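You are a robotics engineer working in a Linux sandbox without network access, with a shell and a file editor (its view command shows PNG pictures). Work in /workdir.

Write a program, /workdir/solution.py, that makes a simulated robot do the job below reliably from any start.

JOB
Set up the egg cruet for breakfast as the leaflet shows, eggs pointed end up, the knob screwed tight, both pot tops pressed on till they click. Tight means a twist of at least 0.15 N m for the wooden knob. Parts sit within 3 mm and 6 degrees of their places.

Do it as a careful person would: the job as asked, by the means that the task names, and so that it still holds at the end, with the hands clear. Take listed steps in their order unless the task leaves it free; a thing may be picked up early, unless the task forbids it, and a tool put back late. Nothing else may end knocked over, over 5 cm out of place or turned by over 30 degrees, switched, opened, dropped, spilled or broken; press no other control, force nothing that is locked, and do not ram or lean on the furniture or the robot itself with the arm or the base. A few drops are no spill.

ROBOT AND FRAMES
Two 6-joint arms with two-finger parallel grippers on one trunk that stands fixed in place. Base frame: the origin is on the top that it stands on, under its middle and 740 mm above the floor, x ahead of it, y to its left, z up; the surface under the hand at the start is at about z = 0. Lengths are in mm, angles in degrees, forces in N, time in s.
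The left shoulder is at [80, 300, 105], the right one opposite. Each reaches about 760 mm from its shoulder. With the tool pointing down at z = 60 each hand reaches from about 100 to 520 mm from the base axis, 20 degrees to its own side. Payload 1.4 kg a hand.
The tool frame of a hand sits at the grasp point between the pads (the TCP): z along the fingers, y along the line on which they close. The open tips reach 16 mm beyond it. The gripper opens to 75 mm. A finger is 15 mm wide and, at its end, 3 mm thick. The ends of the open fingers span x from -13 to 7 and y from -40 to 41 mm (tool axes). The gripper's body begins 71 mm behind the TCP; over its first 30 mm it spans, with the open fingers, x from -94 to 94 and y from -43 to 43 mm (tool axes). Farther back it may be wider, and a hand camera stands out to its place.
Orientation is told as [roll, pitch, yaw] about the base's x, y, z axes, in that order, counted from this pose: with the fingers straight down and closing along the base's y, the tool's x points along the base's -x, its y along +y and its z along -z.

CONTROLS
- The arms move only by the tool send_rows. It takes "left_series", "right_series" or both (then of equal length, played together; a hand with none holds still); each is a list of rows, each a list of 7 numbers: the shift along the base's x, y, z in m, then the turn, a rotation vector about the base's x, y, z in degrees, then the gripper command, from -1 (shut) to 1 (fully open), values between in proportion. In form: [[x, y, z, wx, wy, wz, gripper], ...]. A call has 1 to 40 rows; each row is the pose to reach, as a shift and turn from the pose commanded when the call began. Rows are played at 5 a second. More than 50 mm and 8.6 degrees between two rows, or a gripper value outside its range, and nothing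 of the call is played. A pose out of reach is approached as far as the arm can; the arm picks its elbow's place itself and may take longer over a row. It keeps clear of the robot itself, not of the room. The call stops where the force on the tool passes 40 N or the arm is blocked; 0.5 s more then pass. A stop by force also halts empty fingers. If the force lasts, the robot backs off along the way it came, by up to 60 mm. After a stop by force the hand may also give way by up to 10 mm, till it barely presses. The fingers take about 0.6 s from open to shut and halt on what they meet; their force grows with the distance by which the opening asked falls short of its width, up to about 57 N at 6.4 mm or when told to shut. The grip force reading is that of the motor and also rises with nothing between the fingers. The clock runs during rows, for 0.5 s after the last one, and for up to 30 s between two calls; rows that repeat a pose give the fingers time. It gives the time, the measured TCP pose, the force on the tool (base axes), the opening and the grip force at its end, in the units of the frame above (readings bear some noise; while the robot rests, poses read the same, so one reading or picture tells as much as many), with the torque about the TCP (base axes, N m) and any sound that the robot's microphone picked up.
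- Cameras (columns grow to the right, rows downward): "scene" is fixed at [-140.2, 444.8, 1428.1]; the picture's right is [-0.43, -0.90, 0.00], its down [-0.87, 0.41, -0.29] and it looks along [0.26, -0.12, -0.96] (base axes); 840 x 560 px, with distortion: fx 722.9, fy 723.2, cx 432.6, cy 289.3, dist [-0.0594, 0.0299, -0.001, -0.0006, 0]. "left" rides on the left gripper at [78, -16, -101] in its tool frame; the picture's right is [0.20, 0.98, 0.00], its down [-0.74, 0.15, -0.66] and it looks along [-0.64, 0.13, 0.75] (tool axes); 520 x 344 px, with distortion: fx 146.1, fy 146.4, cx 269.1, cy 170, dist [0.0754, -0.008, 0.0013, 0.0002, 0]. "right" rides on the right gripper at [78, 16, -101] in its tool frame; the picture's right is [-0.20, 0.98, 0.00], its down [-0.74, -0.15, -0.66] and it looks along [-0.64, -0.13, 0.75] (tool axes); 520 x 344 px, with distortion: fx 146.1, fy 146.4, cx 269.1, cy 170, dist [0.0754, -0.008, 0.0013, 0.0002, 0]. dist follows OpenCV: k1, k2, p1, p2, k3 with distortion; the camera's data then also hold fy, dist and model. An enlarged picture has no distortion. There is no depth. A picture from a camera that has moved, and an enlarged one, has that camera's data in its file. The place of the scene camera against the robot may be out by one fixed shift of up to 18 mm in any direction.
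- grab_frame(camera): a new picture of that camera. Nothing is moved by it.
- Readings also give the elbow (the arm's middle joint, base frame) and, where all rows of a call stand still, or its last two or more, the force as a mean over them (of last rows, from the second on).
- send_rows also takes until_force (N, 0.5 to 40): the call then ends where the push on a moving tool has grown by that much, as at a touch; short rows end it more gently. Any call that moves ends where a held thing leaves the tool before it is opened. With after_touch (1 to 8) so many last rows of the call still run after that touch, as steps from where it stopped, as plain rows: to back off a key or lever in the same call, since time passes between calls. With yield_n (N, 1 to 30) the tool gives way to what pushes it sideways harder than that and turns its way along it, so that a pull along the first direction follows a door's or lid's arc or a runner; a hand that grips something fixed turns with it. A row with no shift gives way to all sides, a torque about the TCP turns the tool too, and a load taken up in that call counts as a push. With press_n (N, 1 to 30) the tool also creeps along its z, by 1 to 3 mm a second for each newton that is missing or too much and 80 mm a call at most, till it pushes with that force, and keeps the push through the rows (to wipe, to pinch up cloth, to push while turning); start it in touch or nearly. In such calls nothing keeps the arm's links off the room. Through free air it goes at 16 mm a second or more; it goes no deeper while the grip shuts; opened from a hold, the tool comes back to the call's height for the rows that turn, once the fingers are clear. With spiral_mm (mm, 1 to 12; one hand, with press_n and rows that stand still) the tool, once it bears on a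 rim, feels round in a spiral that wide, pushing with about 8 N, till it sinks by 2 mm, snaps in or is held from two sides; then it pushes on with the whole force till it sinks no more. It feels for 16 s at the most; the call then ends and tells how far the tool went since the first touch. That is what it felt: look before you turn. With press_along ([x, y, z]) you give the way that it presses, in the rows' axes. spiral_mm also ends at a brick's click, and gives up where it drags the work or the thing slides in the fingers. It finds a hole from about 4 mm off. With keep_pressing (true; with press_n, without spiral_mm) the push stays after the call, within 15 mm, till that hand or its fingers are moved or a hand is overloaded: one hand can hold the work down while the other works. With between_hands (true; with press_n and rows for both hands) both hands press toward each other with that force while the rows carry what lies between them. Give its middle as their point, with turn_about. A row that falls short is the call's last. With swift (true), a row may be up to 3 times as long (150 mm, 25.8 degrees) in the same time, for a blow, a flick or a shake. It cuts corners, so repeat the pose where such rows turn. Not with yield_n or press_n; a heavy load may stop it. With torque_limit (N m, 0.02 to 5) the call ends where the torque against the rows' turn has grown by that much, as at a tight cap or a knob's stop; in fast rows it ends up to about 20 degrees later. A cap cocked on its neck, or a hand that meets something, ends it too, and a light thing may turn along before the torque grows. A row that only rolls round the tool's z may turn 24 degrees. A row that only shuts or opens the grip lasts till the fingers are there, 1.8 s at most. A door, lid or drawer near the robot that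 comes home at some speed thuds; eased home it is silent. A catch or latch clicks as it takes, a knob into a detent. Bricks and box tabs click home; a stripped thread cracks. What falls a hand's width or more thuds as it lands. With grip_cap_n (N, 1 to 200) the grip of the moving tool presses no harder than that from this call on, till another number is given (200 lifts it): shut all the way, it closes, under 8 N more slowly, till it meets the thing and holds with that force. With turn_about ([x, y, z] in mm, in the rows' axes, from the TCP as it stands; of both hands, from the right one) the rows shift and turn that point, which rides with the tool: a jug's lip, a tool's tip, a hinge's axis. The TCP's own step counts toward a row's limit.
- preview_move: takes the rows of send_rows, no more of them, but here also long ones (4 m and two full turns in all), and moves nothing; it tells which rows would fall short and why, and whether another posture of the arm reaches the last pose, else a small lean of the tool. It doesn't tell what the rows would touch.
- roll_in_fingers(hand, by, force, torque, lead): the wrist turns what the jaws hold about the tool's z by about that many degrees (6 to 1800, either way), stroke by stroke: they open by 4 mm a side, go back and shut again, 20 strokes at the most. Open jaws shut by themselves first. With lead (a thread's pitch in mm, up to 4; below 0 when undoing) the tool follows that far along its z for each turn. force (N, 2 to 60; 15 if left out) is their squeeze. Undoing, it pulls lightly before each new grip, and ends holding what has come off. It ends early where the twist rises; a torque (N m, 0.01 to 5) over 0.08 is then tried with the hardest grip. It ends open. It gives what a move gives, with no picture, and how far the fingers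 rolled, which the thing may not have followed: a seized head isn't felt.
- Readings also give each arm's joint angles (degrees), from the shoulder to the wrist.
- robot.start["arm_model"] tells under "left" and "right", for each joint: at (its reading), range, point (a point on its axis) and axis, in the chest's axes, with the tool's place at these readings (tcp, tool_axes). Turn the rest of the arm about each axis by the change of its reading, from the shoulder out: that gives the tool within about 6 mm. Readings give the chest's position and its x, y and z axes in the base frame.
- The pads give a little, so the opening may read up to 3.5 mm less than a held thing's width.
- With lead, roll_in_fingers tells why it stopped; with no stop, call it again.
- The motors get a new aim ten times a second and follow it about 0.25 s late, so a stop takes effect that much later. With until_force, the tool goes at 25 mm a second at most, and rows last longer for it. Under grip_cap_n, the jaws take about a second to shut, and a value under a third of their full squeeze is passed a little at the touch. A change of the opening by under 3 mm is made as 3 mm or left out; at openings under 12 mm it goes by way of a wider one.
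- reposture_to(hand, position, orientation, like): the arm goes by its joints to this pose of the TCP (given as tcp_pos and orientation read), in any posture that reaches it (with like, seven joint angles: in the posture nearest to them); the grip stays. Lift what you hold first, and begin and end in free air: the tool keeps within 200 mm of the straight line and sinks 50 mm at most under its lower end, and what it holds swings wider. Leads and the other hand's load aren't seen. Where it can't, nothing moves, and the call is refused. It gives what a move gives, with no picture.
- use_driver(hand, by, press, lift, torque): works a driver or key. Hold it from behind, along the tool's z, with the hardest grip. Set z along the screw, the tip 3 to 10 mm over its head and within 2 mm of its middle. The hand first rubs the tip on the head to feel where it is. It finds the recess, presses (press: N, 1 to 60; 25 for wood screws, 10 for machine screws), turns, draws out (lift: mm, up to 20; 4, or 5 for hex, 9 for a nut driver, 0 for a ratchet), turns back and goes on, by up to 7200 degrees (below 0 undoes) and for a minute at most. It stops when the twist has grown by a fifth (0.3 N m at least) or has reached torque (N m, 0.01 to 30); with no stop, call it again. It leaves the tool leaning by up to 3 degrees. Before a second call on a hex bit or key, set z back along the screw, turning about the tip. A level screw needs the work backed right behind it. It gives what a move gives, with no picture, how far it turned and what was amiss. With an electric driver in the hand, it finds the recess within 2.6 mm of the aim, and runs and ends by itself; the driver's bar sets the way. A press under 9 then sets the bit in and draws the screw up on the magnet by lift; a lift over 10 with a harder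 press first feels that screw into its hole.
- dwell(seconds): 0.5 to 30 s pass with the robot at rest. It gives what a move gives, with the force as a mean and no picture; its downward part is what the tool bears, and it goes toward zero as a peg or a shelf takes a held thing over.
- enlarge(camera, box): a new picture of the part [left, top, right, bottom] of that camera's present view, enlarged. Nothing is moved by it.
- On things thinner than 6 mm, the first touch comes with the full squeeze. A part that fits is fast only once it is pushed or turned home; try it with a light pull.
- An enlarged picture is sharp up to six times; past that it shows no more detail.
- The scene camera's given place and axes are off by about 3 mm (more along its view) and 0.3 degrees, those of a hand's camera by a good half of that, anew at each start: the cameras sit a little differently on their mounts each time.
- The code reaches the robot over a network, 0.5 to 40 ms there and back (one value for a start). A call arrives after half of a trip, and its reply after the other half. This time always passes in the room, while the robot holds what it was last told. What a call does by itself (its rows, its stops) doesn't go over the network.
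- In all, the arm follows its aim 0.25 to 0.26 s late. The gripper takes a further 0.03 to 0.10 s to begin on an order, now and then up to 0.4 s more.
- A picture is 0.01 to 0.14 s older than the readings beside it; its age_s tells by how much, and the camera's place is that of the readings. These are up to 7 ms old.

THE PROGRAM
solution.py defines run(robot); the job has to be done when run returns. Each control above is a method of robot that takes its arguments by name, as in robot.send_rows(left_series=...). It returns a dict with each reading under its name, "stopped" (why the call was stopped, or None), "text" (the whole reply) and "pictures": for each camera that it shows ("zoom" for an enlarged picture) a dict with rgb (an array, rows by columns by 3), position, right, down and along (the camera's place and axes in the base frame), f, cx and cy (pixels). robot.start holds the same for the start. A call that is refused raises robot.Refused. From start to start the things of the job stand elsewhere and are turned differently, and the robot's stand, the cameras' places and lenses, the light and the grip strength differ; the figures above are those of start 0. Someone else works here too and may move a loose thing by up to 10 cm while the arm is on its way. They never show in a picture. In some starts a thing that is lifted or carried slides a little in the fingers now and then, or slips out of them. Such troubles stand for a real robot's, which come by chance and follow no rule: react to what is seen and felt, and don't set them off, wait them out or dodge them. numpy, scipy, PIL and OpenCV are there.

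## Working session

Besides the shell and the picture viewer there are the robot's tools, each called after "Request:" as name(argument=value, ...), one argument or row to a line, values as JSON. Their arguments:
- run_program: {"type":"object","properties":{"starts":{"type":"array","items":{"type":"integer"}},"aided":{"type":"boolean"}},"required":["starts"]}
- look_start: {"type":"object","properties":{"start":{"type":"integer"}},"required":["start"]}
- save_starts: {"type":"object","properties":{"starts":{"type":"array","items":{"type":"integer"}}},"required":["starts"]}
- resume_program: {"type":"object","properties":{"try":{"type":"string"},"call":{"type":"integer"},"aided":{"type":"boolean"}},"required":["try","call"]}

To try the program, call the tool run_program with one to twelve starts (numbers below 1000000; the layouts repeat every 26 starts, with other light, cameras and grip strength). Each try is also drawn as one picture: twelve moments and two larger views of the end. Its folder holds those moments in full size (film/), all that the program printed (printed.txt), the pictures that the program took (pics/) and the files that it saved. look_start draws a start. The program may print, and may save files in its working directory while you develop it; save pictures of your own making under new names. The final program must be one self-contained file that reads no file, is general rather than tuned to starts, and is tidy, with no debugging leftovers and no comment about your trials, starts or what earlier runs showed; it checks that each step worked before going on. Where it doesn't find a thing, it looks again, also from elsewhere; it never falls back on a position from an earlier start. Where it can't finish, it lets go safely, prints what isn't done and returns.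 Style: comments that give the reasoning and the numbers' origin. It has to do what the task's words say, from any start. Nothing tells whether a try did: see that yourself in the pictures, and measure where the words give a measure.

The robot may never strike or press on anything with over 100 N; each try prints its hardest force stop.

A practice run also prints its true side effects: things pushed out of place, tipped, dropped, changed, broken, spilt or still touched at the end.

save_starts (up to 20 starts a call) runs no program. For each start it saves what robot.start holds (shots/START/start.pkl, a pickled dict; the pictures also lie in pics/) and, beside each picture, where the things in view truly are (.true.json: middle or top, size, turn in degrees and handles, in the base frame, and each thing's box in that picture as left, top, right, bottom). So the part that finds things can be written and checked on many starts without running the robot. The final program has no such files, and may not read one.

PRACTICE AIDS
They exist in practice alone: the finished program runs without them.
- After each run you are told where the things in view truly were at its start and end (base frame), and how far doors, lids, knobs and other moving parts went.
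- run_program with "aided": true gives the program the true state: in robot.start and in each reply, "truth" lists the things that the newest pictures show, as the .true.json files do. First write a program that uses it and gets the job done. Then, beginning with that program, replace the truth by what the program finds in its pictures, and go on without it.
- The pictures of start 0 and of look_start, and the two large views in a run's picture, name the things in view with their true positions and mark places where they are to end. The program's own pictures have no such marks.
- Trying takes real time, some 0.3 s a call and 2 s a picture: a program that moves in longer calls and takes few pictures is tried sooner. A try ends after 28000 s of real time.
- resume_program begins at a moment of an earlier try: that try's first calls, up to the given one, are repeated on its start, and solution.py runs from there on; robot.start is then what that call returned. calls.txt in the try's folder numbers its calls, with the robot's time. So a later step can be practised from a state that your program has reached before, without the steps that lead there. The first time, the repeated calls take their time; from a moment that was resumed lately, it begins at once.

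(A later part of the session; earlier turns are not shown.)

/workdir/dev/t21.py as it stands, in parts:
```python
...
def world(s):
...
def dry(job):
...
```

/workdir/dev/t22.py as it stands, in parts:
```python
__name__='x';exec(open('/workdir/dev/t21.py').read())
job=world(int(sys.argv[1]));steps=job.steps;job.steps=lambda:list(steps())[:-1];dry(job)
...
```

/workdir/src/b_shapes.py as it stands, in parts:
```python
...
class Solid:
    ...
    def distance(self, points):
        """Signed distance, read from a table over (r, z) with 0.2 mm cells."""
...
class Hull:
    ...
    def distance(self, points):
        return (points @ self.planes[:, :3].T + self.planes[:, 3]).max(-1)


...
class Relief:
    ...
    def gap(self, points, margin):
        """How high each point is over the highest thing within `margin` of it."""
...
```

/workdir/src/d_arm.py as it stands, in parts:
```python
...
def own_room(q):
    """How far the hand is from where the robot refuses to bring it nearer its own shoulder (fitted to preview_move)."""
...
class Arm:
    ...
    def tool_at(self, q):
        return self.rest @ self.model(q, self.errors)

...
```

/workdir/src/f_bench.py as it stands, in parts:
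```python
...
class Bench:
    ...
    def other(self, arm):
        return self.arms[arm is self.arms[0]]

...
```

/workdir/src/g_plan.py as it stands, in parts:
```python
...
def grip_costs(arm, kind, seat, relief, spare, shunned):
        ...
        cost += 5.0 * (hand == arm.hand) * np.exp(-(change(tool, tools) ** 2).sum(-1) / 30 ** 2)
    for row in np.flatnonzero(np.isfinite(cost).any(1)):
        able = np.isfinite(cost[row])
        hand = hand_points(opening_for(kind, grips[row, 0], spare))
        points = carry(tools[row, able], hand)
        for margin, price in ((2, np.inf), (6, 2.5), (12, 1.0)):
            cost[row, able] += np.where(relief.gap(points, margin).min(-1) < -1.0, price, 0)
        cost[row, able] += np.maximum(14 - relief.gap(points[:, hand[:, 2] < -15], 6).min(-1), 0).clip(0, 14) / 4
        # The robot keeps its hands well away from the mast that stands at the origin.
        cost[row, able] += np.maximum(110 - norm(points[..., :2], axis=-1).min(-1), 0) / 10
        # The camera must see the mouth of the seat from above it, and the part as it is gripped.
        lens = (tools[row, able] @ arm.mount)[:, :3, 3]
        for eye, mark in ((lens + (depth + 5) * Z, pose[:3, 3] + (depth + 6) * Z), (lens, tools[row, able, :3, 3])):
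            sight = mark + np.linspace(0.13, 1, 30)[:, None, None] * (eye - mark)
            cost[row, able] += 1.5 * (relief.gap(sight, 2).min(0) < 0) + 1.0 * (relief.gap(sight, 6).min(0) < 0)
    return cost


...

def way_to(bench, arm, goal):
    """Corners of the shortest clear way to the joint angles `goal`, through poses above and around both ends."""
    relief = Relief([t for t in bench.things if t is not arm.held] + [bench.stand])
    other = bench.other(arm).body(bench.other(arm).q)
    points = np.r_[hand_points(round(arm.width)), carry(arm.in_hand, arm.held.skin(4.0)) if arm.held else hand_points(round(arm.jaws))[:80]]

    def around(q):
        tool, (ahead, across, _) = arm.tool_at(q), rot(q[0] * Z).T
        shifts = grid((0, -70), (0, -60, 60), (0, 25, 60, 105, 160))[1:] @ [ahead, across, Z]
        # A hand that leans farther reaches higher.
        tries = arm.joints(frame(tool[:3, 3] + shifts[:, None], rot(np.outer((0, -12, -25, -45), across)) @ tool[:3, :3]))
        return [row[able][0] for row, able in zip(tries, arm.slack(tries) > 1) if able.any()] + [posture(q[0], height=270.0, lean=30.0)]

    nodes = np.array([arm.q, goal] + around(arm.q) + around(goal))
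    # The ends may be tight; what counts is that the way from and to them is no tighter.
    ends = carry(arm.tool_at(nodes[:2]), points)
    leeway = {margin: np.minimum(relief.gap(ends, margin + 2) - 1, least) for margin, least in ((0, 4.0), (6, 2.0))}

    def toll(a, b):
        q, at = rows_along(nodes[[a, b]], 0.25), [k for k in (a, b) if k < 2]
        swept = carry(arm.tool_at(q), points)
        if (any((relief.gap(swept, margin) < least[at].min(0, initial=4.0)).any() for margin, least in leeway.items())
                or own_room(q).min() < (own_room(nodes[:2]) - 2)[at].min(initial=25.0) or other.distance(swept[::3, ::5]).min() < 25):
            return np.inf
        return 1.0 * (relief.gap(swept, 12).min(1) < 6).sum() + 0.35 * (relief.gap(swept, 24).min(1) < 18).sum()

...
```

```bash
cd /workdir; cat dev/build.py dev/rec.py dev/m_full.py dev/sh.py dev/t21.py dev/load.py dev/replay.py
```

```text
# build.py final | build.py main.py [RUN CALL]
import sys,glob,re,pickle,base64,zlib
sys.path.insert(0,'/workdir/dev')
src=''.join(open(f).read().rstrip('\n')+'\n\n\n' for f in sorted(glob.glob('/workdir/src/*.py')))
if sys.argv[1]=='final':
    src=''.join(l for l in src.splitlines(True) if '#DEV' not in l).rstrip('\n')+'\n'
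else:
    src+=open('/workdir/dev/rec.py').read()+'\nSTATE=None\n'
    if len(sys.argv)>2:
        from load import rundir
        f=open(rundir(sys.argv[2])+'/states.pkl','rb');S=[]
        while True:
            try: S.append(pickle.load(f))
            except Exception: break
        s=[x for x in S if x[1] in('bring','look') and x[0]<=int(sys.argv[3])][-1];print('state at',s[0],s[1])
        src+='STATE=_pk.loads(_zl.decompress(_b64.b64decode(%r)))\n'%base64.b64encode(zlib.compress(pickle.dumps(s[3])))
    src+=''.join(open('/workdir/dev/'+f).read()+'\n' for f in sys.argv[1].split(','))
open('/workdir/solution.py','w').write(src);compile(src,'s','exec');print(len(src.splitlines()),'lines')

import pickle as _pk, time as _time, base64 as _b64, zlib as _zl
np.set_printoptions(precision=2,suppress=True,linewidth=250)
_say=open('say.txt','w');_REC=[]
def say(*a):
    print(_REC[0]._n-1 if _REC else 0,*[round(float(x),2) if isinstance(x,(float,np.floating)) else x for x in a],file=_say,flush=True)
def _thing(t,T):
    s=t.seat
    return dict(kind=t.kind,name=t.name,pose=t.pose,doubt=t.doubt,extra={k:v for k,v in vars(t).items() if k not in('kind','name','pose','doubt','solids','parent','seat')},
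                seat=s and (T.index(s.host) if s.host in T else -1,s.local,s.depth))
def dump_state(b):
    T=b.parts
    return dict(things=[_thing(t,T) for t in T],arms=[dict({k:v for k,v in vars(a).items() if k not in('robot','reply','held')},held=T.index(a.held) if a.held else None) for a in b.arms],
                more={k:(('T',v.pose,v.doubt) if isinstance(v,Thing) else v) for k,v in vars(b).items() if k in KEEP})
KEEP=('eye','stand','vacated','shunned','ring_shades','tight')
def load_state(b,S,pose=False):
    b.parts=[Thing(d['kind'],d['pose'],d['doubt'],name=d['name']) for d in S['things']]
    for t,d in zip(b.parts,S['things']):
        vars(t).update(d['extra'])
        if d['seat']: t.seat=Seat(b.parts[d['seat'][0]] if d['seat'][0]>=0 else b.stand,*d['seat'][1:])
    for a,d in zip(b.arms,S['arms']):
        vars(a).update({k:v for k,v in d.items() if pose or k not in('q','width','force','torque')});a.held=None if d['held'] is None else b.parts[d['held']]
    for k,v in S['more'].items():
        if isinstance(v,tuple) and v[0]=='T': getattr(b,k).pose,getattr(b,k).doubt=v[1:]
        else: setattr(b,k,v)
class Rec:
    """development only: records calls and replies"""
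    def __init__(self, robot):
        self._r=robot; self.start=robot.start; self.Refused=robot.Refused; self._f=open('log.pkl','wb'); self._s=open('states.pkl','wb'); self._n=0; self.tag=''
        self._put('start',{},robot.start);_REC.append(self)
        if STATE:
            P={c:self.grab_frame(camera=c) for c in('scene','left','right')};self.start=dict(self.dwell(seconds=.5),pictures={c:r['pictures'][c] for c,r in P.items()})
    def _put(self,name,kw,r):
        d={k:v for k,v in r.items() if k!='pictures'}
        d['pictures']={c:{k:v for k,v in p.items() if k!='rgb'} for c,p in (r.get('pictures') or {}).items()}
        _pk.dump((self._n,name,kw,d,self.tag),self._f); self._f.flush(); self._n+=1
    def state(self,b,what,*args):
        _pk.dump((self._n-1,what,args,dump_state(b)),self._s);self._s.flush()
    def cands(self,kind,found,n):
        _pk.dump((self._n-1,'cands',(kind,n),[(t.score,t.colour,t.pose.copy()) for t in found]),self._s)
    def fitted(self,pictures,things,screens):
        _pk.dump((self._n-1,'fitted',(len(pictures),pictures[0].camera.pose,screens[0].pose),[(t.kind,t.pose,t.name,t.score,t.count) for t in things]),self._s);self._s.flush()
    def __getattr__(self,name):
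        def call(**kw):
            r=getattr(self._r,name)(**kw); self._put(name,kw,r); return r
        return call
def run(robot):
    import traceback
    robot=Rec(robot);job=Job(robot)
    try:
        if STATE: load_state(job,STATE);job.work(Lost() if job.missing else None)
        else: job.assemble()
        job.finish()
    except Exception: say(traceback.format_exc());print('CRASH')
    robot.state(job,'bring','end');say('cpu',_time.process_time())
# sh.py RUN cols scale [w|z|r] call call ...: pictures of looks with the fitted model (w wide, z zoom, r raw zoom)
exec(open('/workdir/dev/lib.py').read())
def states(run):
    f=open(rundir(run)+'/states.pkl','rb');S=[]
    while True:
        try: S.append(pickle.load(f))
        except Exception: return S
if __name__=='__main__':
    run=sys.argv[1];L,P=load(run);F={s[0]:s for s in states(run) if s[1]=='fitted'};ims=[];lab=[];mode='z'
    for a in sys.argv[4:]:
        if not a.isdigit(): mode=a;continue
        n,_,(k,cam,hand),T=F[min(x for x in F if x>=int(a))];c=Thing('camera',cam);T=[Thing(t[0],t[1]) for t in T]
        ps=[p for p in P.values() if p['call']<=n][-k:];p=ps[0] if mode in'wW' else ps[-1];pic=Picture(p,c)
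        h=Thing('hand',hand,solids=hand_solids(p['read'][p['cam']+'_width']),margin=.5)
        ims.append(((pic.rgb[:,:,::-1]/255)**.75*255).astype(np.uint8) if mode in'rW' else overlay(pic,T,[h],sp=4,gamma=.75,col=(0,255,0)));lab.append(str(n))
    out(ims,int(sys.argv[2]),float(sys.argv[3]),lab)
# offline planning of the whole job on worlds made from the truth
exec(open('/workdir/dev/replay.py').read())
def say(*a): pass
def world(s):
    st=pickle.load(open(f'/workdir/shots/{s}/start.pkl','rb'));f=Fake.__new__(Fake);f.start=st;job=Job(f)
    T=[t for c in('scene','left','right') for t in json.load(open(f'/workdir/shots/{s}/pics/000_{c}.true.json'))['things']]
    def add(kind,x,y,yaw=0.,tilt=0):
        w=[t for t in job.parts if t.kind==kind and not t.known]
        if w and all(norm(t.p[:2]-(x,y))>10 for t in job.all(kind)): job.adopt(w[0],Thing(kind,frame((x,y,0))@turn(Z,float(yaw))@resting(kind,tilt)))
    def get(n): return [t for t in T if n in t['name']]
    b=get('base')[0];c=get('column')[0];g=get('gallery')[0];gx,gy,_=g['centre']
    add('base',*b['centre'][:2],b['yaw']);job.ring_shades=[-1. if abs(wrap(yaw_of(job.one('base').pose)-b['yaw']))<5 else 1.]
    add('tray',c['centre'][0]-95,c['centre'][1]+86,c['yaw']+90);add('tray',gx,gy-67.5);add('block',gx+105,gy-68);add('leaflet',515,b['centre'][1],0,30)
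    for k,n in(('cup','cup'),('egg','boiled'),('gallery','gallery'),('column','column'),('pot','pepper'),('pot','salt')):
        for t in get(n): add(k,*t['centre'][:2],t['yaw'])
    add('top',gx-90,gy-159);add('top',gx-90,gy-93);add('knob',gx-100,gy-8,s*77%360,90*(s%3>0))
    for k in('cup','egg'):
        for d in ((-190,90),(-190,170),(-95,85),(-95,170)): add(k,*(np.array(c['centre'][:2])+d))
    for a in job.arms: a.q=posture(0.)
    return job
def dry(job):
    o=[]
    def travel(arm,q):
        try: n=len(way_to(job,arm,q))
        except Trouble as e: o.append('NOWAY!%s%s%s%s'%(arm.hand,arm.tool[:3,3].round(),arm.tool_at(q)[:3,3].round(),own_room(np.array([arm.q,q])).round()))
        arm.q=q
    job.travel=travel
    def pick(m):
        a,t=m.arm,m.thing;job.park(job.other(a));a.jaws=opening_for(t.kind,m.grip,8.);travel(a,a.joints(shift(Z,rise_for(t.kind))@t.pose@m.grip))
        a.held,a.in_hand,a.row,a.width=t,inv(m.grip),m.row,width_at(t.kind,m.grip);se=job.perch(t);a.q=a.joints(drawn_out(a,se,best_slant(a,t.kind,se,t.pose@m.grip)[0],se.depth+HOVER)@t.pose@m.grip);t.seat=None
    def place(m):
        a,t=m.arm,m.thing;g=m.seat.pose@m.grip_there@a.in_hand;travel(a,a.joints(drawn_out(a,m.seat,best_slant(a,t.kind,m.seat,m.seat.pose@m.grip_there)[0],m.seat.depth+HOVER)@g@inv(a.in_hand)))
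        t.pose=g;t.seat=m.seat if m.seat.depth else None;a.held=None;a.width+=13;a.jaws=a.width;a.q=a.joints(shift(Z,rise_for(t.kind))@g@inv(a.in_hand))
        o.append('%s%s%.0f%s'%(t.name[:3],a.hand[0].upper(),m.cost,('ef'[m.row//21%2] if t.kind=='spoon' else '')+('' if m.seat is m.goal else '>')))
    job.pick,job.place=pick,place;job.tight=True
    try:
        while True:
            x=next(job.open_steps(),None)
            if not x: break
            job.bring(*x[1:])
    except Trouble as e: o.append('FAIL '+str(e))
    return o
if __name__=='__main__':
  for s in map(int,sys.argv[1:]):
    t0=time.time();o=dry(world(s));print(s,'%.0fs'%(time.time()-t0),*o,flush=True)
import pickle,glob,cv2,numpy as np,sys,re,os
sys.path.insert(0,'/workdir/dev')
from mont import mont
np.set_printoptions(precision=2,suppress=True,linewidth=200)
def rundir(n):
    a=str(n).split('_'); return sorted(glob.glob(f'/workdir/runs/{int(a[0]):03d}_'+('start'+a[1] if len(a)>1 else '*')))[0]
class LP(dict):
    def __missing__(s,k):
        if k=='rgb': return cv2.imread(s['file'])[:,:,::-1].copy()
        raise KeyError(k)
def load(n):
    d=rundir(n);f=open(d+'/log.pkl','rb');L=[]
    while True:
        try: L.append(pickle.load(f))
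        except Exception: break
    off=0 if os.path.exists(d+'/pics/000_scene.png') else min(n for n in range(1,9000) if os.path.exists(f'{d}/pics/{n+1:03d}_scene.png') and os.path.exists(f'{d}/pics/{n+2:03d}_left.png'))
    num=lambda x:int(os.path.basename(x).split('_')[0])
    fs=iter(sorted([x for x in glob.glob(d+'/pics/*.png') if num(x)>off],key=num))
    pics={};last=L[0][3]
    for n_,name,kw,r,tag in L:
        if 'left_tcp_pos' in r: last=r
        for c,p in list(r['pictures'].items()):
            p=LP(p);r['pictures'][c]=p;p['file']=f'{d}/pics/{off:03d}_{c}.png' if name=='start' else next(fs,'')
            p['cam']=kw.get('camera',c);p['read']=last;p['tag']=tag;p['call']=n_;p['reply']=r;pics[c if name=='start' else n_]=p
    return L,pics
__name__,_n='x',__name__
exec(open('/workdir/dev/sh.py').read());__name__=_n
_src=open('/workdir/dev/rec.py').read().replace("open('say.txt','w')","sys.stdout");exec(_src)
class Fake:
    Refused=RuntimeError
    def __init__(s,L,n): s.L,s.n,s.start=L,n,(L[0][3] if len(L[0][3]['pictures'])==3 else dict(L[4][3],pictures={c:L[k+1][3]['pictures'][c] for k,c in enumerate(('scene','left','right'))}))
    def state(s,*a): pass
    def fitted(s,p,t,sc): s.last=(p,t,sc)
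    def nxt(s,**kw):
        s.n+=1;return s.L[s.n][3]
    grab_frame=enlarge=nxt
_C={}
def at(run,n,what='look'):
    if run not in _C: _C[run]=load(run)[0],states(run)
    L,S=_C[run];s=[x for x in S if x[1]==what and x[0]<n][-1];job=Job(Fake(L,s[0]));load_state(job,s[3],True);return job,s[2]
def relook(run,n,pert=None):
    job,(h,details)=at(run,n);arm=job.arms[h=='right']
    if pert is not None: arm.rest=moved(arm.tool,np.array(pert,float))@inv(arm.tool)@arm.rest
    job.look(arm,*details);return job,arm
```

```bash
cd /workdir; export OMP_NUM_THREADS=1; python - <<'E'
import re
p='src/g_plan.py';s=open(p).read()
s=s.replace("""        cost[row, able] += np.maximum(110 - norm(points[..., :2], axis=-1).min(-1), 0) / 10
""","""        cost[row, able] += np.maximum(110 - norm(points[..., :2], axis=-1).min(-1), 0) / 10
        cost[row, able] += np.where(norm(points[..., :2] - arm.foot[:2, 3] * (1, -1), axis=-1).min(-1) < 110, np.inf, 0)
""").replace("# The robot keeps its hands well away from the mast that stands at the origin.","# The robot keeps its hands well away from the mast at the origin; the other arm's shoulder can't be swung aside.")
open(p,'w').write(s)
E
cat dev/lib.py | head -40; (python dev/t21.py 4 20 > /tmp/a.txt &  python dev/t21.py 21 > /tmp/b.txt; wait); cat /tmp/a.txt /tmp/b.txt
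```

```text
import sys,glob,json,time;sys.path.insert(0,'/workdir/dev')
for _f in sorted(glob.glob('/workdir/src/*.py')): exec(compile(open(_f).read(),_f,'exec'))
from load import *
def overlay(pic,things,screens=(),scale=1,sp=3,gamma=1,im=None,col=(0,0,255)):
    if im is None: im=cv2.resize(((pic.rgb[:,:,::-1]/255)**gamma*255).astype(np.uint8),None,fx=scale,fy=scale,interpolation=cv2.INTER_CUBIC)
    for u in Edges(pic,things,screens,sp).pixels:
        x,y=np.round((u+.5)*scale-.5).astype(int);im[y,x]=col
        if scale>1.5: im[y:y+2,x:x+2]=col
    return im
def out(ims,cols,scale=1,labels=None): cv2.imwrite('/workdir/dev/v/a.png',mont(ims,cols,scale,labels))
4 57s colR1 cupR1 cupR0 cupL2 cupR2 salR0 pepR0 silR1 golR1 eggL4 eggL4 eggR4 eggL4 galR1 knoR4 spoR12e> spoL3e spoR6f spoR1e spoR1e
20 54s colR0 cupR0 cupR0 cupL2 cupL5 salR0 pepR0 silR1 golR1 eggL4 eggR4 eggR4 eggL4 galR0 knoR5 spoR22f> spoR5e spoR7f spoR3e spoR0e
21 53s colL0 cupL0 cupL0 NOWAY!left[239. 411.  63.][360.  72.  86.][ 44. 139.] cupL0 cupL0 salR1 pepR0 silR2 golR1 eggL4 eggL4 eggL4 eggL4 galL0 knoL0 spoR17e> spoL8e spoL4e spoR3e spoR1e
```

```bash
cd /workdir; export OMP_NUM_THREADS=1; cat > dev/t23.py <<'E'
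__name__='x'
exec(open('/workdir/dev/t21.py').read())
_w=way_to
import inspect
def way_to(b,arm,goal):
    try: return _w(b,arm,goal)
    except Trouble:
        src=open('/workdir/src/g_plan.py').read();src=src[src.index('def way_to'):].replace('def way_to','def dbg').replace("            return np.inf\n        return 1.0","            print(a,b,arm.tool_at(nodes[b])[:3,3].round(),[(relief.gap(swept, margin) - least[at].min(0, initial=4.0)).min().round(1) for margin, least in leeway.items()],own_room(q).min().round(),other.distance(swept[::3, ::5]).min().round());return np.inf\n        return 1.0")
        exec(src,globals());print(arm.q,goal)
        try: dbg(b,arm,goal)
        except Trouble: pass
        sys.exit()
dry(world(int(sys.argv[1])))
E
python dev/t23.py 21 | head -50
```

```text
[ 31.67  -6.82 124.6   57.23  -0.15  -1.67] [-36.84  28.85  76.54  69.63   0.42   4.82]
0 1 [360.  72.  86.] [np.float64(-37.5), np.float64(-35.5)] 45.0 360.0
0 8 [270. 360. 123.] [np.float64(-34.2), np.float64(-27.2)] 45.0 525.0
8 1 [360.  72.  86.] [np.float64(-13.9), np.float64(-11.9)] 68.0 358.0
0 7 [270. 360.  88.] [np.float64(-36.3), np.float64(-0.9)] 45.0 530.0
7 1 [360.  72.  86.] [np.float64(-19.5), np.float64(-18.2)] 63.0 358.0
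6 1 [360.  72.  86.] [np.float64(-24.2), np.float64(-22.5)] 57.0 358.0
0 6 [270. 360.  63.] [np.float64(-39.0), np.float64(-5.8)] 44.0 534.0
0 42 [396. 120. 111.] [np.float64(-36.7), np.float64(-34.7)] 46.0 416.0
0 41 [396. 120.  86.] [np.float64(-37.3), np.float64(-35.3)] 46.0 417.0
0 23 [211. 323. 123.] [np.float64(-5.3), np.float64(1.4)] 32.0 474.0
23 1 [360.  72.  86.] [np.float64(-7.6), np.float64(-5.6)] 33.0 358.0
22 1 [360.  72.  86.] [np.float64(-12.8), np.float64(-10.8)] 22.0 358.0
0 22 [211. 323.  88.] [np.float64(-7.1), np.float64(-0.3)] 21.0 473.0
0 58 [340. 162. 146.] [np.float64(-36.6), np.float64(-34.6)] 45.0 411.0
0 57 [340. 162. 111.] [np.float64(-37.5), np.float64(-35.5)] 45.0 415.0
57 1 [360.  72.  86.] [np.float64(-7.1), np.float64(-11.1)] 115.0 361.0
0 44 [396. 120. 191.] [np.float64(-35.9), np.float64(-33.9)] 46.0 412.0
0 32 [360.  72. 111.] [np.float64(-37.0), np.float64(-35.0)] 46.0 359.0
2 1 [360.  72.  86.] [np.float64(-19.4), np.float64(-18.7)] 53.0 358.0
0 45 [396. 120. 246.] [np.float64(-35.7), np.float64(-33.7)] 46.0 407.0
0 24 [211. 323. 168.] [np.float64(-1.2), np.float64(2.7)] 44.0 459.0
24 1 [360.  72.  86.] [np.float64(0.7), np.float64(-0.1)] 46.0 360.0
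0 21 [211. 323.  63.] [np.float64(-11.6), np.float64(-3.0)] 8.0 482.0
21 1 [360.  72.  86.] [np.float64(-16.9), np.float64(-15.9)] 10.0 358.0
56 1 [360.  72.  86.] [np.float64(-25.8), np.float64(-29.4)] 120.0 361.0
0 56 [340. 162.  86.] [np.float64(-38.0), np.float64(-36.0)] 45.0 428.0
9 1 [360.  72.  86.] [np.float64(-5.5), np.float64(-5.7)] 71.0 360.0
0 9 [270. 360. 168.] [np.float64(-33.2), np.float64(-18.8)] 45.0 513.0
0 34 [360.  72. 191.] [np.float64(-36.1), np.float64(-34.1)] 46.0 354.0
0 59 [340. 162. 191.] [np.float64(-35.9), np.float64(-34.0)] 45.0 415.0
3 1 [360.  72.  86.] [np.float64(-14.5), np.float64(-13.7)] 58.0 360.0
0 3 [239. 411. 123.] [np.float64(-18.9), np.float64(3.0)] 45.0 559.0
0 10 [270. 360. 223.] [np.float64(-32.8), np.float64(-30.8)] 45.0 489.0
0 43 [396. 120. 146.] [np.float64(-36.1), np.float64(-34.1)] 46.0 412.0
0 48 [304. 114. 146.] [np.float64(-36.7), np.float64(-35.2)] 45.0 361.0
48 1 [360.  72.  86.] [np.float64(-40.0), np.float64(-46.7)] 105.0 354.0
0 33 [360.  72. 146.] [np.float64(-36.3), np.float64(-34.3)] 46.0 359.0
0 47 [304. 114. 111.] [np.float64(-68.9), np.float64(-67.6)] 45.0 362.0
47 1 [360.  72.  86.] [np.float64(-70.0), np.float64(-70.4)] 113.0 354.0
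0 16 [179. 374.  63.] [np.float64(-11.1), np.float64(-3.0)] -10.0 516.0
16 1 [360.  72.  86.] [np.float64(-17.5), np.float64(-16.5)] -8.0 360.0
0 37 [324.  24. 111.] [np.float64(-37.1), np.float64(-35.1)] 45.0 306.0
0 36 [324.  24.  86.] [np.float64(-37.5), np.float64(-35.5)] 45.0 305.0
17 1 [360.  72.  86.] [np.float64(-14.4), np.float64(-13.8)] 2.0 360.0
0 17 [179. 374.  88.] [np.float64(-9.1), np.float64(0.6)] 1.0 508.0
0 35 [360.  72. 246.] [np.float64(-35.8), np.float64(-33.9)] 46.0 347.0
0 18 [179. 374. 123.] [np.float64(-5.4), np.float64(2.6)] 15.0 507.0
18 1 [360.  72.  86.] [np.float64(-10.5), np.float64(-8.5)] 16.0 360.0
0 60 [340. 162. 246.] [np.float64(-35.4), np.float64(-33.5)] 45.0 403.0Exception ignored on flushing sys.stdout:
BrokenPipeError: [Errno 32] Broken pipe
```

```bash
cd /workdir; export OMP_NUM_THREADS=1; python dev/t23.py 21 > /tmp/a.txt; sed 's/np.float64//g' /tmp/a.txt | awk '($1<6 && $2<12)' | head -40; wc -l /tmp/a.txt
```

```text
0 1 [360.  72.  86.] [(-37.5), (-35.5)] 45.0 360.0
0 8 [270. 360. 123.] [(-34.2), (-27.2)] 45.0 525.0
0 7 [270. 360.  88.] [(-36.3), (-0.9)] 45.0 530.0
0 6 [270. 360.  63.] [(-39.0), (-5.8)] 44.0 534.0
2 1 [360.  72.  86.] [(-19.4), (-18.7)] 53.0 358.0
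0 9 [270. 360. 168.] [(-33.2), (-18.8)] 45.0 513.0
3 1 [360.  72.  86.] [(-14.5), (-13.7)] 58.0 360.0
0 3 [239. 411. 123.] [(-18.9), (3.0)] 45.0 559.0
0 10 [270. 360. 223.] [(-32.8), (-30.8)] 45.0 489.0
0 4 [239. 411. 168.] [(-25.3), (-16.2)] 46.0 548.0
4 1 [360.  72.  86.] [(-8.9), (-8.7)] 62.0 364.0
0 11 [207. 462.  63.] [(-39.0), (-37.0)] 44.0 569.0
0 5 [239. 411. 223.] [(-32.2), (-23.1)] 45.0 525.0
2 8 [270. 360. 123.] [(-12.9), (-12.9)] 52.0 528.0
2 7 [270. 360.  88.] [(-14.0), (-14.0)] 52.0 530.0
2 6 [270. 360.  63.] [(-22.4), (-28.1)] 52.0 534.0
2 9 [270. 360. 168.] [(-12.3), (-12.3)] 52.0 513.0
2 3 [239. 411. 123.] [(-11.8), (-11.8)] 52.0 559.0
2 10 [270. 360. 223.] [(-12.1), (-12.1)] 52.0 489.0
2 4 [239. 411. 168.] [(-11.8), (-11.8)] 52.0 547.0
2 5 [239. 411. 223.] [(-11.9), (-11.9)] 52.0 525.0
2 11 [207. 462.  63.] [(-25.3), (-28.1)] 52.0 565.0
168 /tmp/a.txt
```

```bash
cd /workdir; export OMP_NUM_THREADS=1; python - <<'E'
p='src/g_plan.py';s=open(p).read()
s=s.replace("""        if (any((relief.gap(swept, margin) < least[at].min(0, initial=4.0)).any() for margin, least in leeway.items())
""","""        over = np.abs(swept - ends[:, None])[..., :2].max(-1) < 4
        over[at] = True
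        if (any((relief.gap(swept, margin) < np.where(over, least[:, None], 4.0).min(0)).any() for margin, least in leeway.items())
""").replace("what counts is that the way from and to them is no tighter.","what counts is that the way from them, and straight over them, is no tighter.")
open(p,'w').write(s)
E
python dev/t21.py 21; python dev/build.py m_full.py
```

```text
21 46s colL0 cupL0 cupL0 cupL0 cupL0 salR1 pepR0 silR2 golR1 eggL4 eggL4 eggL4 eggL4 galL0 knoL0 spoR17e> spoL8e spoL4e spoR3e spoR1e
1856 lines
```

Request:
run_program(
  starts=[16,0,8,27],
  aided=true,
)

```text
start 16: the program ran to its end; ended at 1278 s after 1190 calls; force stops 0; side effects: none; picture: runs/022_start16/film.png
truly, at the start (base frame, mm): cruet base middle [332.0, 21.0, 63.0], turned -87.0 degrees; column middle [433.0, 232.0, 45.0], turned -87.0 degrees; teal egg cup middle [234.0, 405.0, 27.0], turned 40.0 degrees; boiled egg middle [329.0, 396.0, 32.0], turned -87.0 degrees; teal egg cup middle [238.0, 321.0, 27.0], turned 4.0 degrees; boiled egg middle [334.0, 311.0, 32.0], turned -87.0 degrees; teal egg cup middle [244.0, 221.0, 27.0], turned -87.0 degrees; boiled egg middle [424.0, 401.0, 32.0], turned -87.0 degrees; teal egg cup middle [338.0, 226.0, 27.0], turned -87.0 degrees; boiled egg middle [428.0, 317.0, 32.0], turned -87.0 degrees; salt pot middle [350.0, -298.0, 31.0], turned -90.0 degrees; pepper pot middle [350.0, -364.0, 31.0], turned -90.0 degrees; spoon gallery middle [335.0, -205.0, 13.0], turned -78.0 degrees; egg spoon middle [440.0, -198.0, 61.0], turned -90.0 degrees; egg spoon middle [440.0, -248.0, 61.0], turned -90.0 degrees; egg spoon middle [440.0, -298.0, 61.0], turned -90.0 degrees
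truly, at the end (base frame, mm): cruet base middle [332.0, 21.0, 63.0], turned -87.0 degrees; column middle [332.0, 21.0, 55.0], turned -146.0 degrees; teal egg cup middle [287.0, -30.0, 37.0], turned -46.0 degrees; boiled egg middle [287.0, -30.0, 67.0], turned -159.0 degrees; teal egg cup middle [282.0, 66.0, 37.0], turned -36.0 degrees; boiled egg middle [382.0, -25.0, 67.0], turned -113.0 degrees; teal egg cup middle [383.0, -25.0, 37.0], turned -130.0 degrees; boiled egg middle [378.0, 70.0, 67.0], turned -160.0 degrees; teal egg cup middle [378.0, 71.0, 37.0], turned 171.0 degrees; boiled egg middle [282.0, 66.0, 67.0], turned -144.0 degrees; salt pot middle [326.0, 118.0, 41.0], turned -29.0 degrees; pepper pot middle [338.0, -77.0, 41.0], turned -27.0 degrees; spoon gallery middle [332.0, 21.0, 104.0], turned -87.0 degrees; egg spoon middle [335.0, -15.0, 83.0], turned 6.0 degrees; egg spoon middle [297.0, 19.0, 83.0], turned -84.0 degrees; egg spoon middle [331.0, 56.0, 83.0], turned -177.0 degrees
Setback: the left hand does not come to its mark
Setback: the cup is not where it was
The cruet is set up.

start 0: the program ran to its end; ended at 1433 s after 1499 calls; force stops 0; side effects: none; picture: runs/022_start0/film.png
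truly, at the start (base frame, mm): cruet base middle [337.0, 216.0, 63.0], turned -90.0 degrees; column middle [440.0, 412.0, 45.0], turned -89.0 degrees; teal egg cup middle [217.0, 580.0, 27.0], turned 98.0 degrees; boiled egg middle [342.0, 580.0, 32.0], turned -89.0 degrees; teal egg cup middle [143.0, 479.0, 23.0], turned 40.0 degrees; boiled egg middle [343.0, 495.0, 32.0], turned -89.0 degrees; teal egg cup middle [250.0, 408.0, 27.0], turned -89.0 degrees; boiled egg middle [437.0, 582.0, 32.0], turned -89.0 degrees; teal egg cup middle [345.0, 410.0, 27.0], turned -89.0 degrees; boiled egg middle [438.0, 497.0, 32.0], turned -89.0 degrees; salt pot middle [350.0, -98.0, 31.0], turned -90.0 degrees; pepper pot middle [350.0, -164.0, 31.0], turned -90.0 degrees; spoon gallery middle [335.0, -5.0, 13.0], turned -78.0 degrees; egg spoon middle [440.0, 2.0, 61.0], turned -90.0 degrees; egg spoon middle [440.0, -48.0, 61.0], turned -90.0 degrees; egg spoon middle [440.0, -98.0, 61.0], turned -90.0 degrees
truly, at the end (base frame, mm): cruet base middle [337.0, 216.0, 63.0], turned -90.0 degrees; column middle [337.0, 216.0, 55.0], turned -119.0 degrees; teal egg cup middle [289.0, 263.0, 37.0], turned 8.0 degrees; boiled egg middle [385.0, 168.0, 67.0], turned -178.0 degrees; teal egg cup middle [385.0, 264.0, 37.0], turned 11.0 degrees; boiled egg middle [289.0, 263.0, 67.0], turned -120.0 degrees; teal egg cup middle [385.0, 168.0, 37.0], turned -119.0 degrees; boiled egg middle [385.0, 264.0, 67.0], turned -178.0 degrees; teal egg cup middle [289.0, 168.0, 37.0], turned -89.0 degrees; boiled egg middle [290.0, 167.0, 67.0], turned -102.0 degrees; salt pot middle [337.0, 314.0, 41.0], turned -45.0 degrees; pepper pot middle [338.0, 118.0, 41.0], turned -60.0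 degrees; spoon gallery middle [337.0, 216.0, 104.0], turned -179.0 degrees; egg spoon middle [128.0, 25.0, 2.0], turned -165.0 degrees; egg spoon middle [440.0, -48.0, 61.0], turned -90.0 degrees; egg spoon middle [440.0, -98.0, 61.0], turned -90.0 degrees
Setback: the left hand does not come to its mark
Setback: the left hand does not come to its mark
Setback: the left hand does not come to its mark
Setback: the left hand does not come to its mark
Setback: the left hand does not come to its mark
Setback: the left hand does not come to its mark
Setback: the left hand does not come to its mark
Setback: the spoon does not go in
Not done: 3 x spoon

start 8: the program ran to its end; ended at 2329 s after 1561 calls; force stops 0; side effects: none; picture: runs/022_start8/film.png
truly, at the start (base frame, mm): cruet base middle [343.0, 218.0, 63.0], turned -88.0 degrees; column middle [430.0, 422.0, 45.0], turned -90.0 degrees; teal egg cup middle [21.0, 531.0, 23.0], turned -19.0 degrees; boiled egg middle [335.0, 592.0, 32.0], turned -90.0 degrees; teal egg cup middle [103.0, 457.0, 23.0], turned -173.0 degrees; boiled egg middle [335.0, 507.0, 32.0], turned -90.0 degrees; teal egg cup middle [240.0, 422.0, 27.0], turned -90.0 degrees; boiled egg middle [430.0, 592.0, 32.0], turned -90.0 degrees; teal egg cup middle [335.0, 422.0, 27.0], turned -90.0 degrees; boiled egg middle [430.0, 507.0, 32.0], turned -90.0 degrees; salt pot middle [350.0, -98.0, 31.0], turned -90.0 degrees; pepper pot middle [350.0, -164.0, 31.0], turned -90.0 degrees; spoon gallery middle [335.0, -5.0, 13.0], turned -78.0 degrees; egg spoon middle [440.0, 2.0, 61.0], turned -90.0 degrees; egg spoon middle [440.0, -48.0, 61.0], turned -90.0 degrees; egg spoon middle [440.0, -98.0, 61.0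], turned -90.0 degrees
truly, at the end (base frame, mm): cruet base middle [346.0, 255.0, 63.0], turned -84.0 degrees; column middle [346.0, 254.0, 55.0], turned -175.0 degrees; teal egg cup middle [293.0, 298.0, 37.0], turned -135.0 degrees; boiled egg middle [390.0, 307.0, 67.0], turned -114.0 degrees; teal egg cup middle [398.0, 212.0, 37.0], turned 162.0 degrees; boiled egg middle [304.0, 204.0, 67.0], turned -146.0 degrees; teal egg cup middle [389.0, 307.0, 37.0], turned -100.0 degrees; boiled egg middle [398.0, 211.0, 67.0], turned -159.0 degrees; teal egg cup middle [303.0, 203.0, 37.0], turned -86.0 degrees; boiled egg middle [292.0, 297.0, 67.0], turned -99.0 degrees; salt pot middle [336.0, 352.0, 41.0], turned -39.0 degrees; pepper pot middle [355.0, 158.0, 41.0], turned -54.0 degrees; spoon gallery middle [346.0, 255.0, 104.0], turned 6.0 degrees; egg spoon middle [380.0, 182.0, 20.0], turned -96.0 degrees; egg spoon middle [439.0, -48.0, 61.0], turned -90.0 degrees; egg spoon middle [439.0, -98.0, 61.0], turned -90.0 degrees
Setback: the spoon does not go in
Setback: the spoon does not sit right
Setback: the left hand does not come to its mark
Setback: the left hand does not come to its mark
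Setback: the base is not where it was
Setback: the left hand was stopped on its way: stopped in row 8 (left hand): the held thing left the tool; the commanded pose is now the measured one
Setback: found no base
Setback: found no base
Not done: 1 x column, 4 x cup, 1 x salt, 1 x pepper, 1 x silver, 1 x gold, 4 x egg, 1 x gallery, 1 x knob, 4 x spoon

start 27: the program ran to its end; ended at 1332 s after 1302 calls; force stops 0; side effects: none; picture: runs/022_start27/film.png
truly, at the start (base frame, mm): cruet base middle [368.0, 221.0, 63.0], turned -93.0 degrees; column middle [430.0, 422.0, 45.0], turned -90.0 degrees; teal egg cup middle [122.0, 578.0, 23.0], turned 81.0 degrees; boiled egg middle [335.0, 592.0, 32.0], turned -90.0 degrees; teal egg cup middle [131.0, 501.0, 23.0], turned 70.0 degrees; boiled egg middle [335.0, 507.0, 32.0], turned -90.0 degrees; teal egg cup middle [240.0, 422.0, 27.0], turned -90.0 degrees; boiled egg middle [430.0, 592.0, 32.0], turned -90.0 degrees; teal egg cup middle [335.0, 422.0, 27.0], turned -90.0 degrees; boiled egg middle [430.0, 507.0, 32.0], turned -90.0 degrees; salt pot middle [350.0, -98.0, 31.0], turned -90.0 degrees; pepper pot middle [350.0, -164.0, 31.0], turned -90.0 degrees; spoon gallery middle [335.0, -5.0, 13.0], turned -78.0 degrees; egg spoon middle [440.0, 2.0, 61.0], turned -90.0 degrees; egg spoon middle [440.0, -48.0, 61.0], turned -90.0 degrees; egg spoon middle [440.0, -98.0, 61.0], turned -90.0 degrees
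truly, at the end (base frame, mm): cruet base middle [368.0, 221.0, 63.0], turned -93.0 degrees; column middle [368.0, 221.0, 55.0], turned -123.0 degrees; teal egg cup middle [323.0, 271.0, 37.0], turned -27.0 degrees; boiled egg middle [318.0, 175.0, 67.0], turned -168.0 degrees; teal egg cup middle [418.0, 266.0, 37.0], turned 22.0 degrees; boiled egg middle [323.0, 271.0, 67.0], turned -153.0 degrees; teal egg cup middle [414.0, 170.0, 37.0], turned -123.0 degrees; boiled egg middle [413.0, 170.0, 67.0], turned -167.0 degrees; teal egg cup middle [317.0, 175.0, 37.0], turned -92.0 degrees; boiled egg middle [419.0, 266.0, 67.0], turned -78.0 degrees; salt pot middle [373.0, 319.0, 41.0], turned -83.0 degrees; pepper pot middle [363.0, 123.0, 41.0], turned -64.0 degrees; spoon gallery middle [368.0, 221.0, 104.0], turned -2.0 degrees; egg spoon middle [440.0, 2.0, 61.0], turned -90.0 degrees; egg spoon middle [440.0, -48.0, 61.0], turned -90.0 degrees; egg spoon middle [440.0, -98.0, 61.0], turned -90.0 degrees
Setback: the salt is not where it was
Setback: the right hand does not come to its mark
Setback: the spoon does not go in
Setback: the right hand does not come to its mark
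Setback: the left hand does not come to its mark
Setback: the left hand does not come to its mark
Setback: the spoon does not go in
Setback: the left hand did not get where it was sent
Setback: the left hand did not get where it was sent
Not done: 4 x spoon
```

View /workdir/runs/022_start16/film.png

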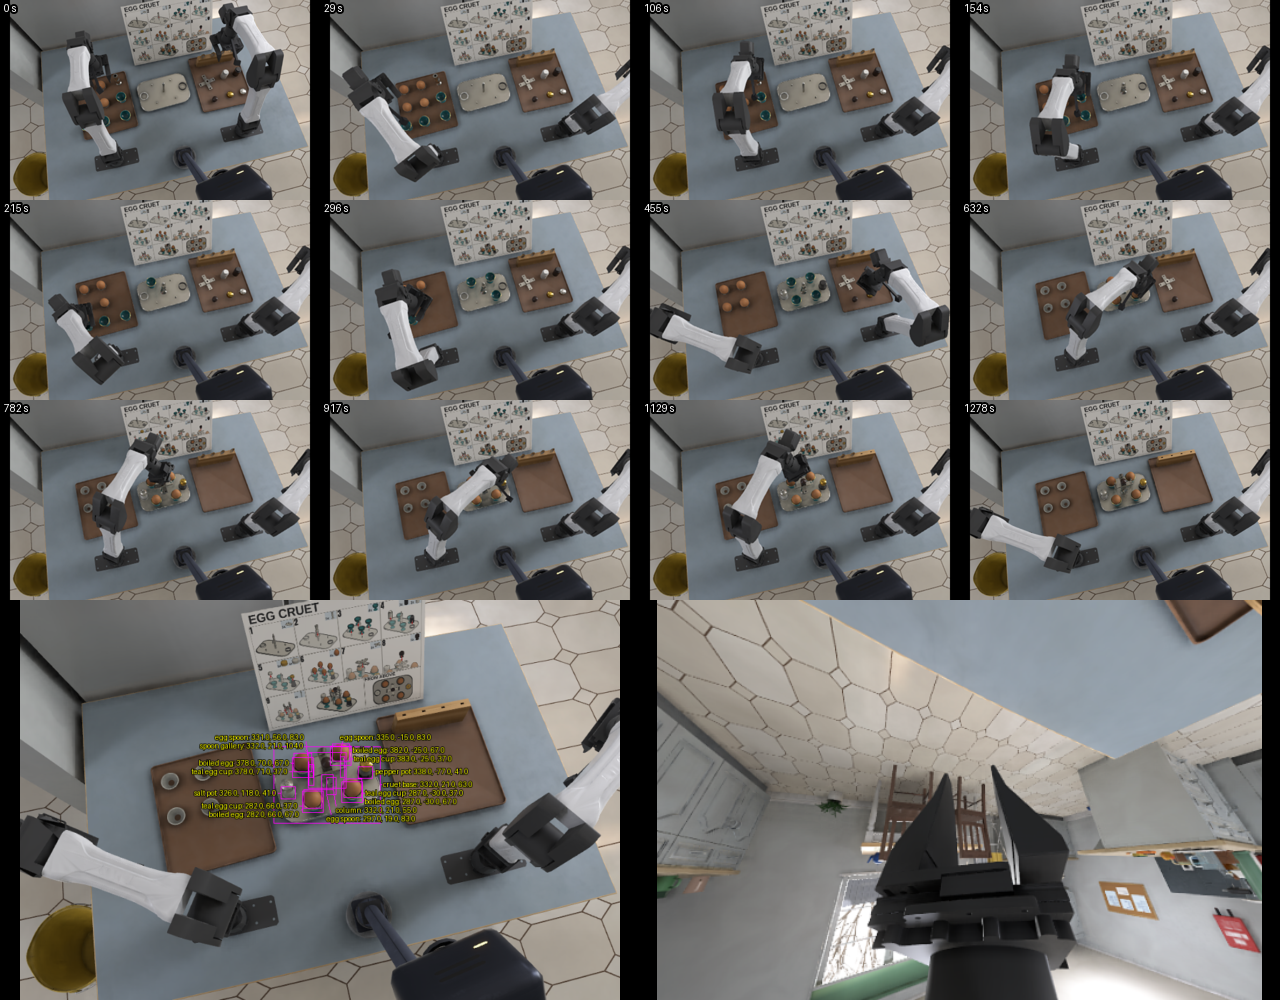

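```bash
cd /workdir; grep -E "MOVE|PLACED|TROUBLE|LOST|!!|stroke|TIGHTEN|cpu|second|SHAKEN" runs/022_start16/say.txt | cut -c1-170
```

```text
43 MOVE column left 0.3 [441. 216.   4.] to [338.   7.  14.] row 13 
97   PLACED column 0.62 484.0 [ 0.28 -0.35  0.42] 0.59 0.0
97 MOVE cup left 0.11 [345. 212.   4.] to [383.  56.  14.] row 12 
150 TROUBLE the left hand does not come to its mark
151 MOVE cup left 0.56 [382.  56.  28.] to [384.  56.  14.] row 12 
168   PLACED cup 0.78 473.0 [ 0.34 -0.28 -0.96] 0.53 0.0
168 MOVE cup left 0.16 [241. 392.   4.] to [292. -44.  14.] row 12 
214   PLACED cup 0.71 537.0 [-0.14  0.01 -0.  ] 0.54 0.0
214 MOVE cup left 0.14 [251. 207.   4.] to [387. -36.  14.] row 12 
260   PLACED cup 0.77 531.0 [0.44 0.24 0.24] 0.29 0.0
260 MOVE cup left 0.21 [245. 307.   4.] to [287.  52.  14.] row 12 
265   second look cup 0.02 495.0
265 LOST cup [245.28 306.74   4.  ] 0.02 495.0
266   second look nest 0.32 202.0
267   second look nest 0.58 66.0
267 TROUBLE the cup is not where it was
273 MOVE cup left 0.05 [266. 365.   4.] to [286.  52.  14.] row 12 
314   PLACED cup 0.74 528.0 [ 0.42  0.05 -0.04] 0.05 0.0
314 MOVE salt right 0.15 [ 354. -315.    4.] to [333. 105.  14.] row 13 
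362   PLACED salt 0.78 214.0 [ 0.09 -0.    0.78] 0.4 -0.0
362 MOVE pepper right 0.01 [ 354. -379.    4.] to [344. -92.  14.] row 12 
395   PLACED pepper 0.6 211.0 [0.24 0.44 0.01] 0.45 -0.0
395 MOVE silver right 1.51 [ 249. -378.    4.] to [334. 104.  60.] row 13 
433   !! right None snap 31.0 [ 0.5  0.8 11.8]
438   PLACED silver 0.71 138.0 [-0.28 -0.05 -0.23] 0.27 0.0
438 MOVE gold right 1.15 [ 249. -312.    4.] to [344. -91.  60.] row 12 
464   !! right None snap 30.1 [-2.1 -2.7 11.4]
469   PLACED gold 0.81 140.0 [ 0.17 -0.04 -0.16] 0.65 -0.0
469 MOVE egg left 3.77 [433. 386.   4.] to [384.  57.  39.] row 13 
510   PLACED egg 0.78 151.0 [-0.01 -0.78 -0.2 ] 0.74 -0.0
510 MOVE egg left 3.69 [341. 298.   4.] to [389. -39.  39.] row 12 
544   PLACED egg 0.84 133.0 [-1.35 -0.1   0.17] 0.56 -0.0
544 MOVE egg left 3.51 [437. 302.   4.] to [289.  52.  39.] row 12 
580   PLACED egg 0.76 145.0 [ 0.36 -0.2  -0.91] 1.0 0.01
580 MOVE egg left 3.5 [337. 382.   4.] to [293. -42.  39.] row 12 
632   PLACED egg 0.7 161.0 [ 0.75 -0.3  -0.21] 0.37 0.0
632 MOVE gallery right 0.36 [ 339. -218.    4.] to [338.   7.  96.] row 13 
668   PLACED gallery 0.65 1032.0 [-0.38  0.11  0.44] 0.07 0.19
668 MOVE knob right 0.32 [ 239. -226.    4.] to [338.   7. 113.] row 13 
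701   PLACED knob 0.74 163.0 [0.05 0.2  0.07] 0.46 0.0
701 TIGHTEN left 35 76.0
717   stroke 118.73 0.79 0.0 150.88 False [0.23 0.41 0.12] -87.19
733   stroke 118.32 0.78 150.88 150.83 False [0.21 0.41 0.12] -87.18
743   stroke 117.92 0.77 301.71 150.65 False [0.23 0.4  0.11] -87.18
753   stroke 117.52 0.76 452.36 150.34 False [0.29 0.41 0.12] -87.23
760   stroke 117.11 0.77 602.7 150.55 False [0.24 0.38 0.1 ] -87.24
773   stroke 116.64 0.75 753.25 150.22 False [0.3 0.4 0.1] -87.29
783   stroke 116.29 0.77 903.48 150.46 False [0.22 0.32 0.1 ] -87.28
796   stroke 115.86 0.76 1053.94 150.3 False [0.44 0.39 0.12] -87.35
806   stroke 115.44 0.76 1204.24 150.66 False [0.25 0.29 0.1 ] -87.35
819   stroke 114.98 0.75 1354.9 150.6 False [0.37 0.38 0.15] -87.41
829   stroke 114.57 0.76 1505.5 150.24 False [0.15 0.3  0.14] -87.4
842   stroke 114.11 0.75 1655.74 150.77 False [0.09 0.25 0.1 ] -87.4
852   stroke 113.76 0.76 1806.51 150.49 False [0.28 0.41 0.1 ] -87.36
865   !! left stopped in row 19 (left hand): the torque grew by the amount asked; the commanded pose is now the measured one None 24.2 [ 5.2 -1.8  1.9]
865   stroke 113.28 0.78 1957.0 147.68 True [ 0.18  0.   -0.29] -87.42
878   !! left stopped in row 3 (left hand): the torque grew by the amount asked; the commanded pose is now the measured one None 24.2 [-1.4  2.4  1.1]
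878   stroke 112.96 0.78 2104.69 5.22 True [ 0.27 -0.01  0.04] -87.32
881 MOVE spoon right 18.55 [ 444. -362.    8.] to [342. -30.  30.] row 14 RELAY
919   PLACED spoon 0.6 320.0 [ 0.47  1.44 -1.17] 1.11 0.43
919 MOVE spoon right 11.9 [343. -28.  30.] to [376.   8.  30.] row 78 
971   PLACED spoon 0.64 269.0 [ 0.37  1.86 -1.02] 1.44 -0.83
971 MOVE spoon right 10.06 [ 445. -313.    8.] to [305.   5.  30.] row 14 RELAY
1009   PLACED spoon 0.51 348.0 [0.04 0.54 0.17] 0.47 0.41
1009 MOVE spoon left 1.22 [304.   6.  30.] to [338.  43.  30.] row 14 
1048   PLACED spoon 0.55 355.0 [ 0.07 -0.26 -0.04] 0.71 -0.8
1048 MOVE spoon right 0.85 [ 446. -261.    8.] to [302.   6.  30.] row 14 
1095   PLACED spoon 0.51 354.0 [-0.17  0.86  0.54] 0.34 2.33
1095 MOVE spoon right 0.8 [ 445. -212.    8.] to [341. -29.  30.] row 14 
1154   sink 60.34 72.76 [1.4 1.  5.1] SHAKEN
1187   PLACED spoon 0.59 329.0 [ 0.48  1.51 -1.08] 0.93 1.23
1190 cpu 240.0
```

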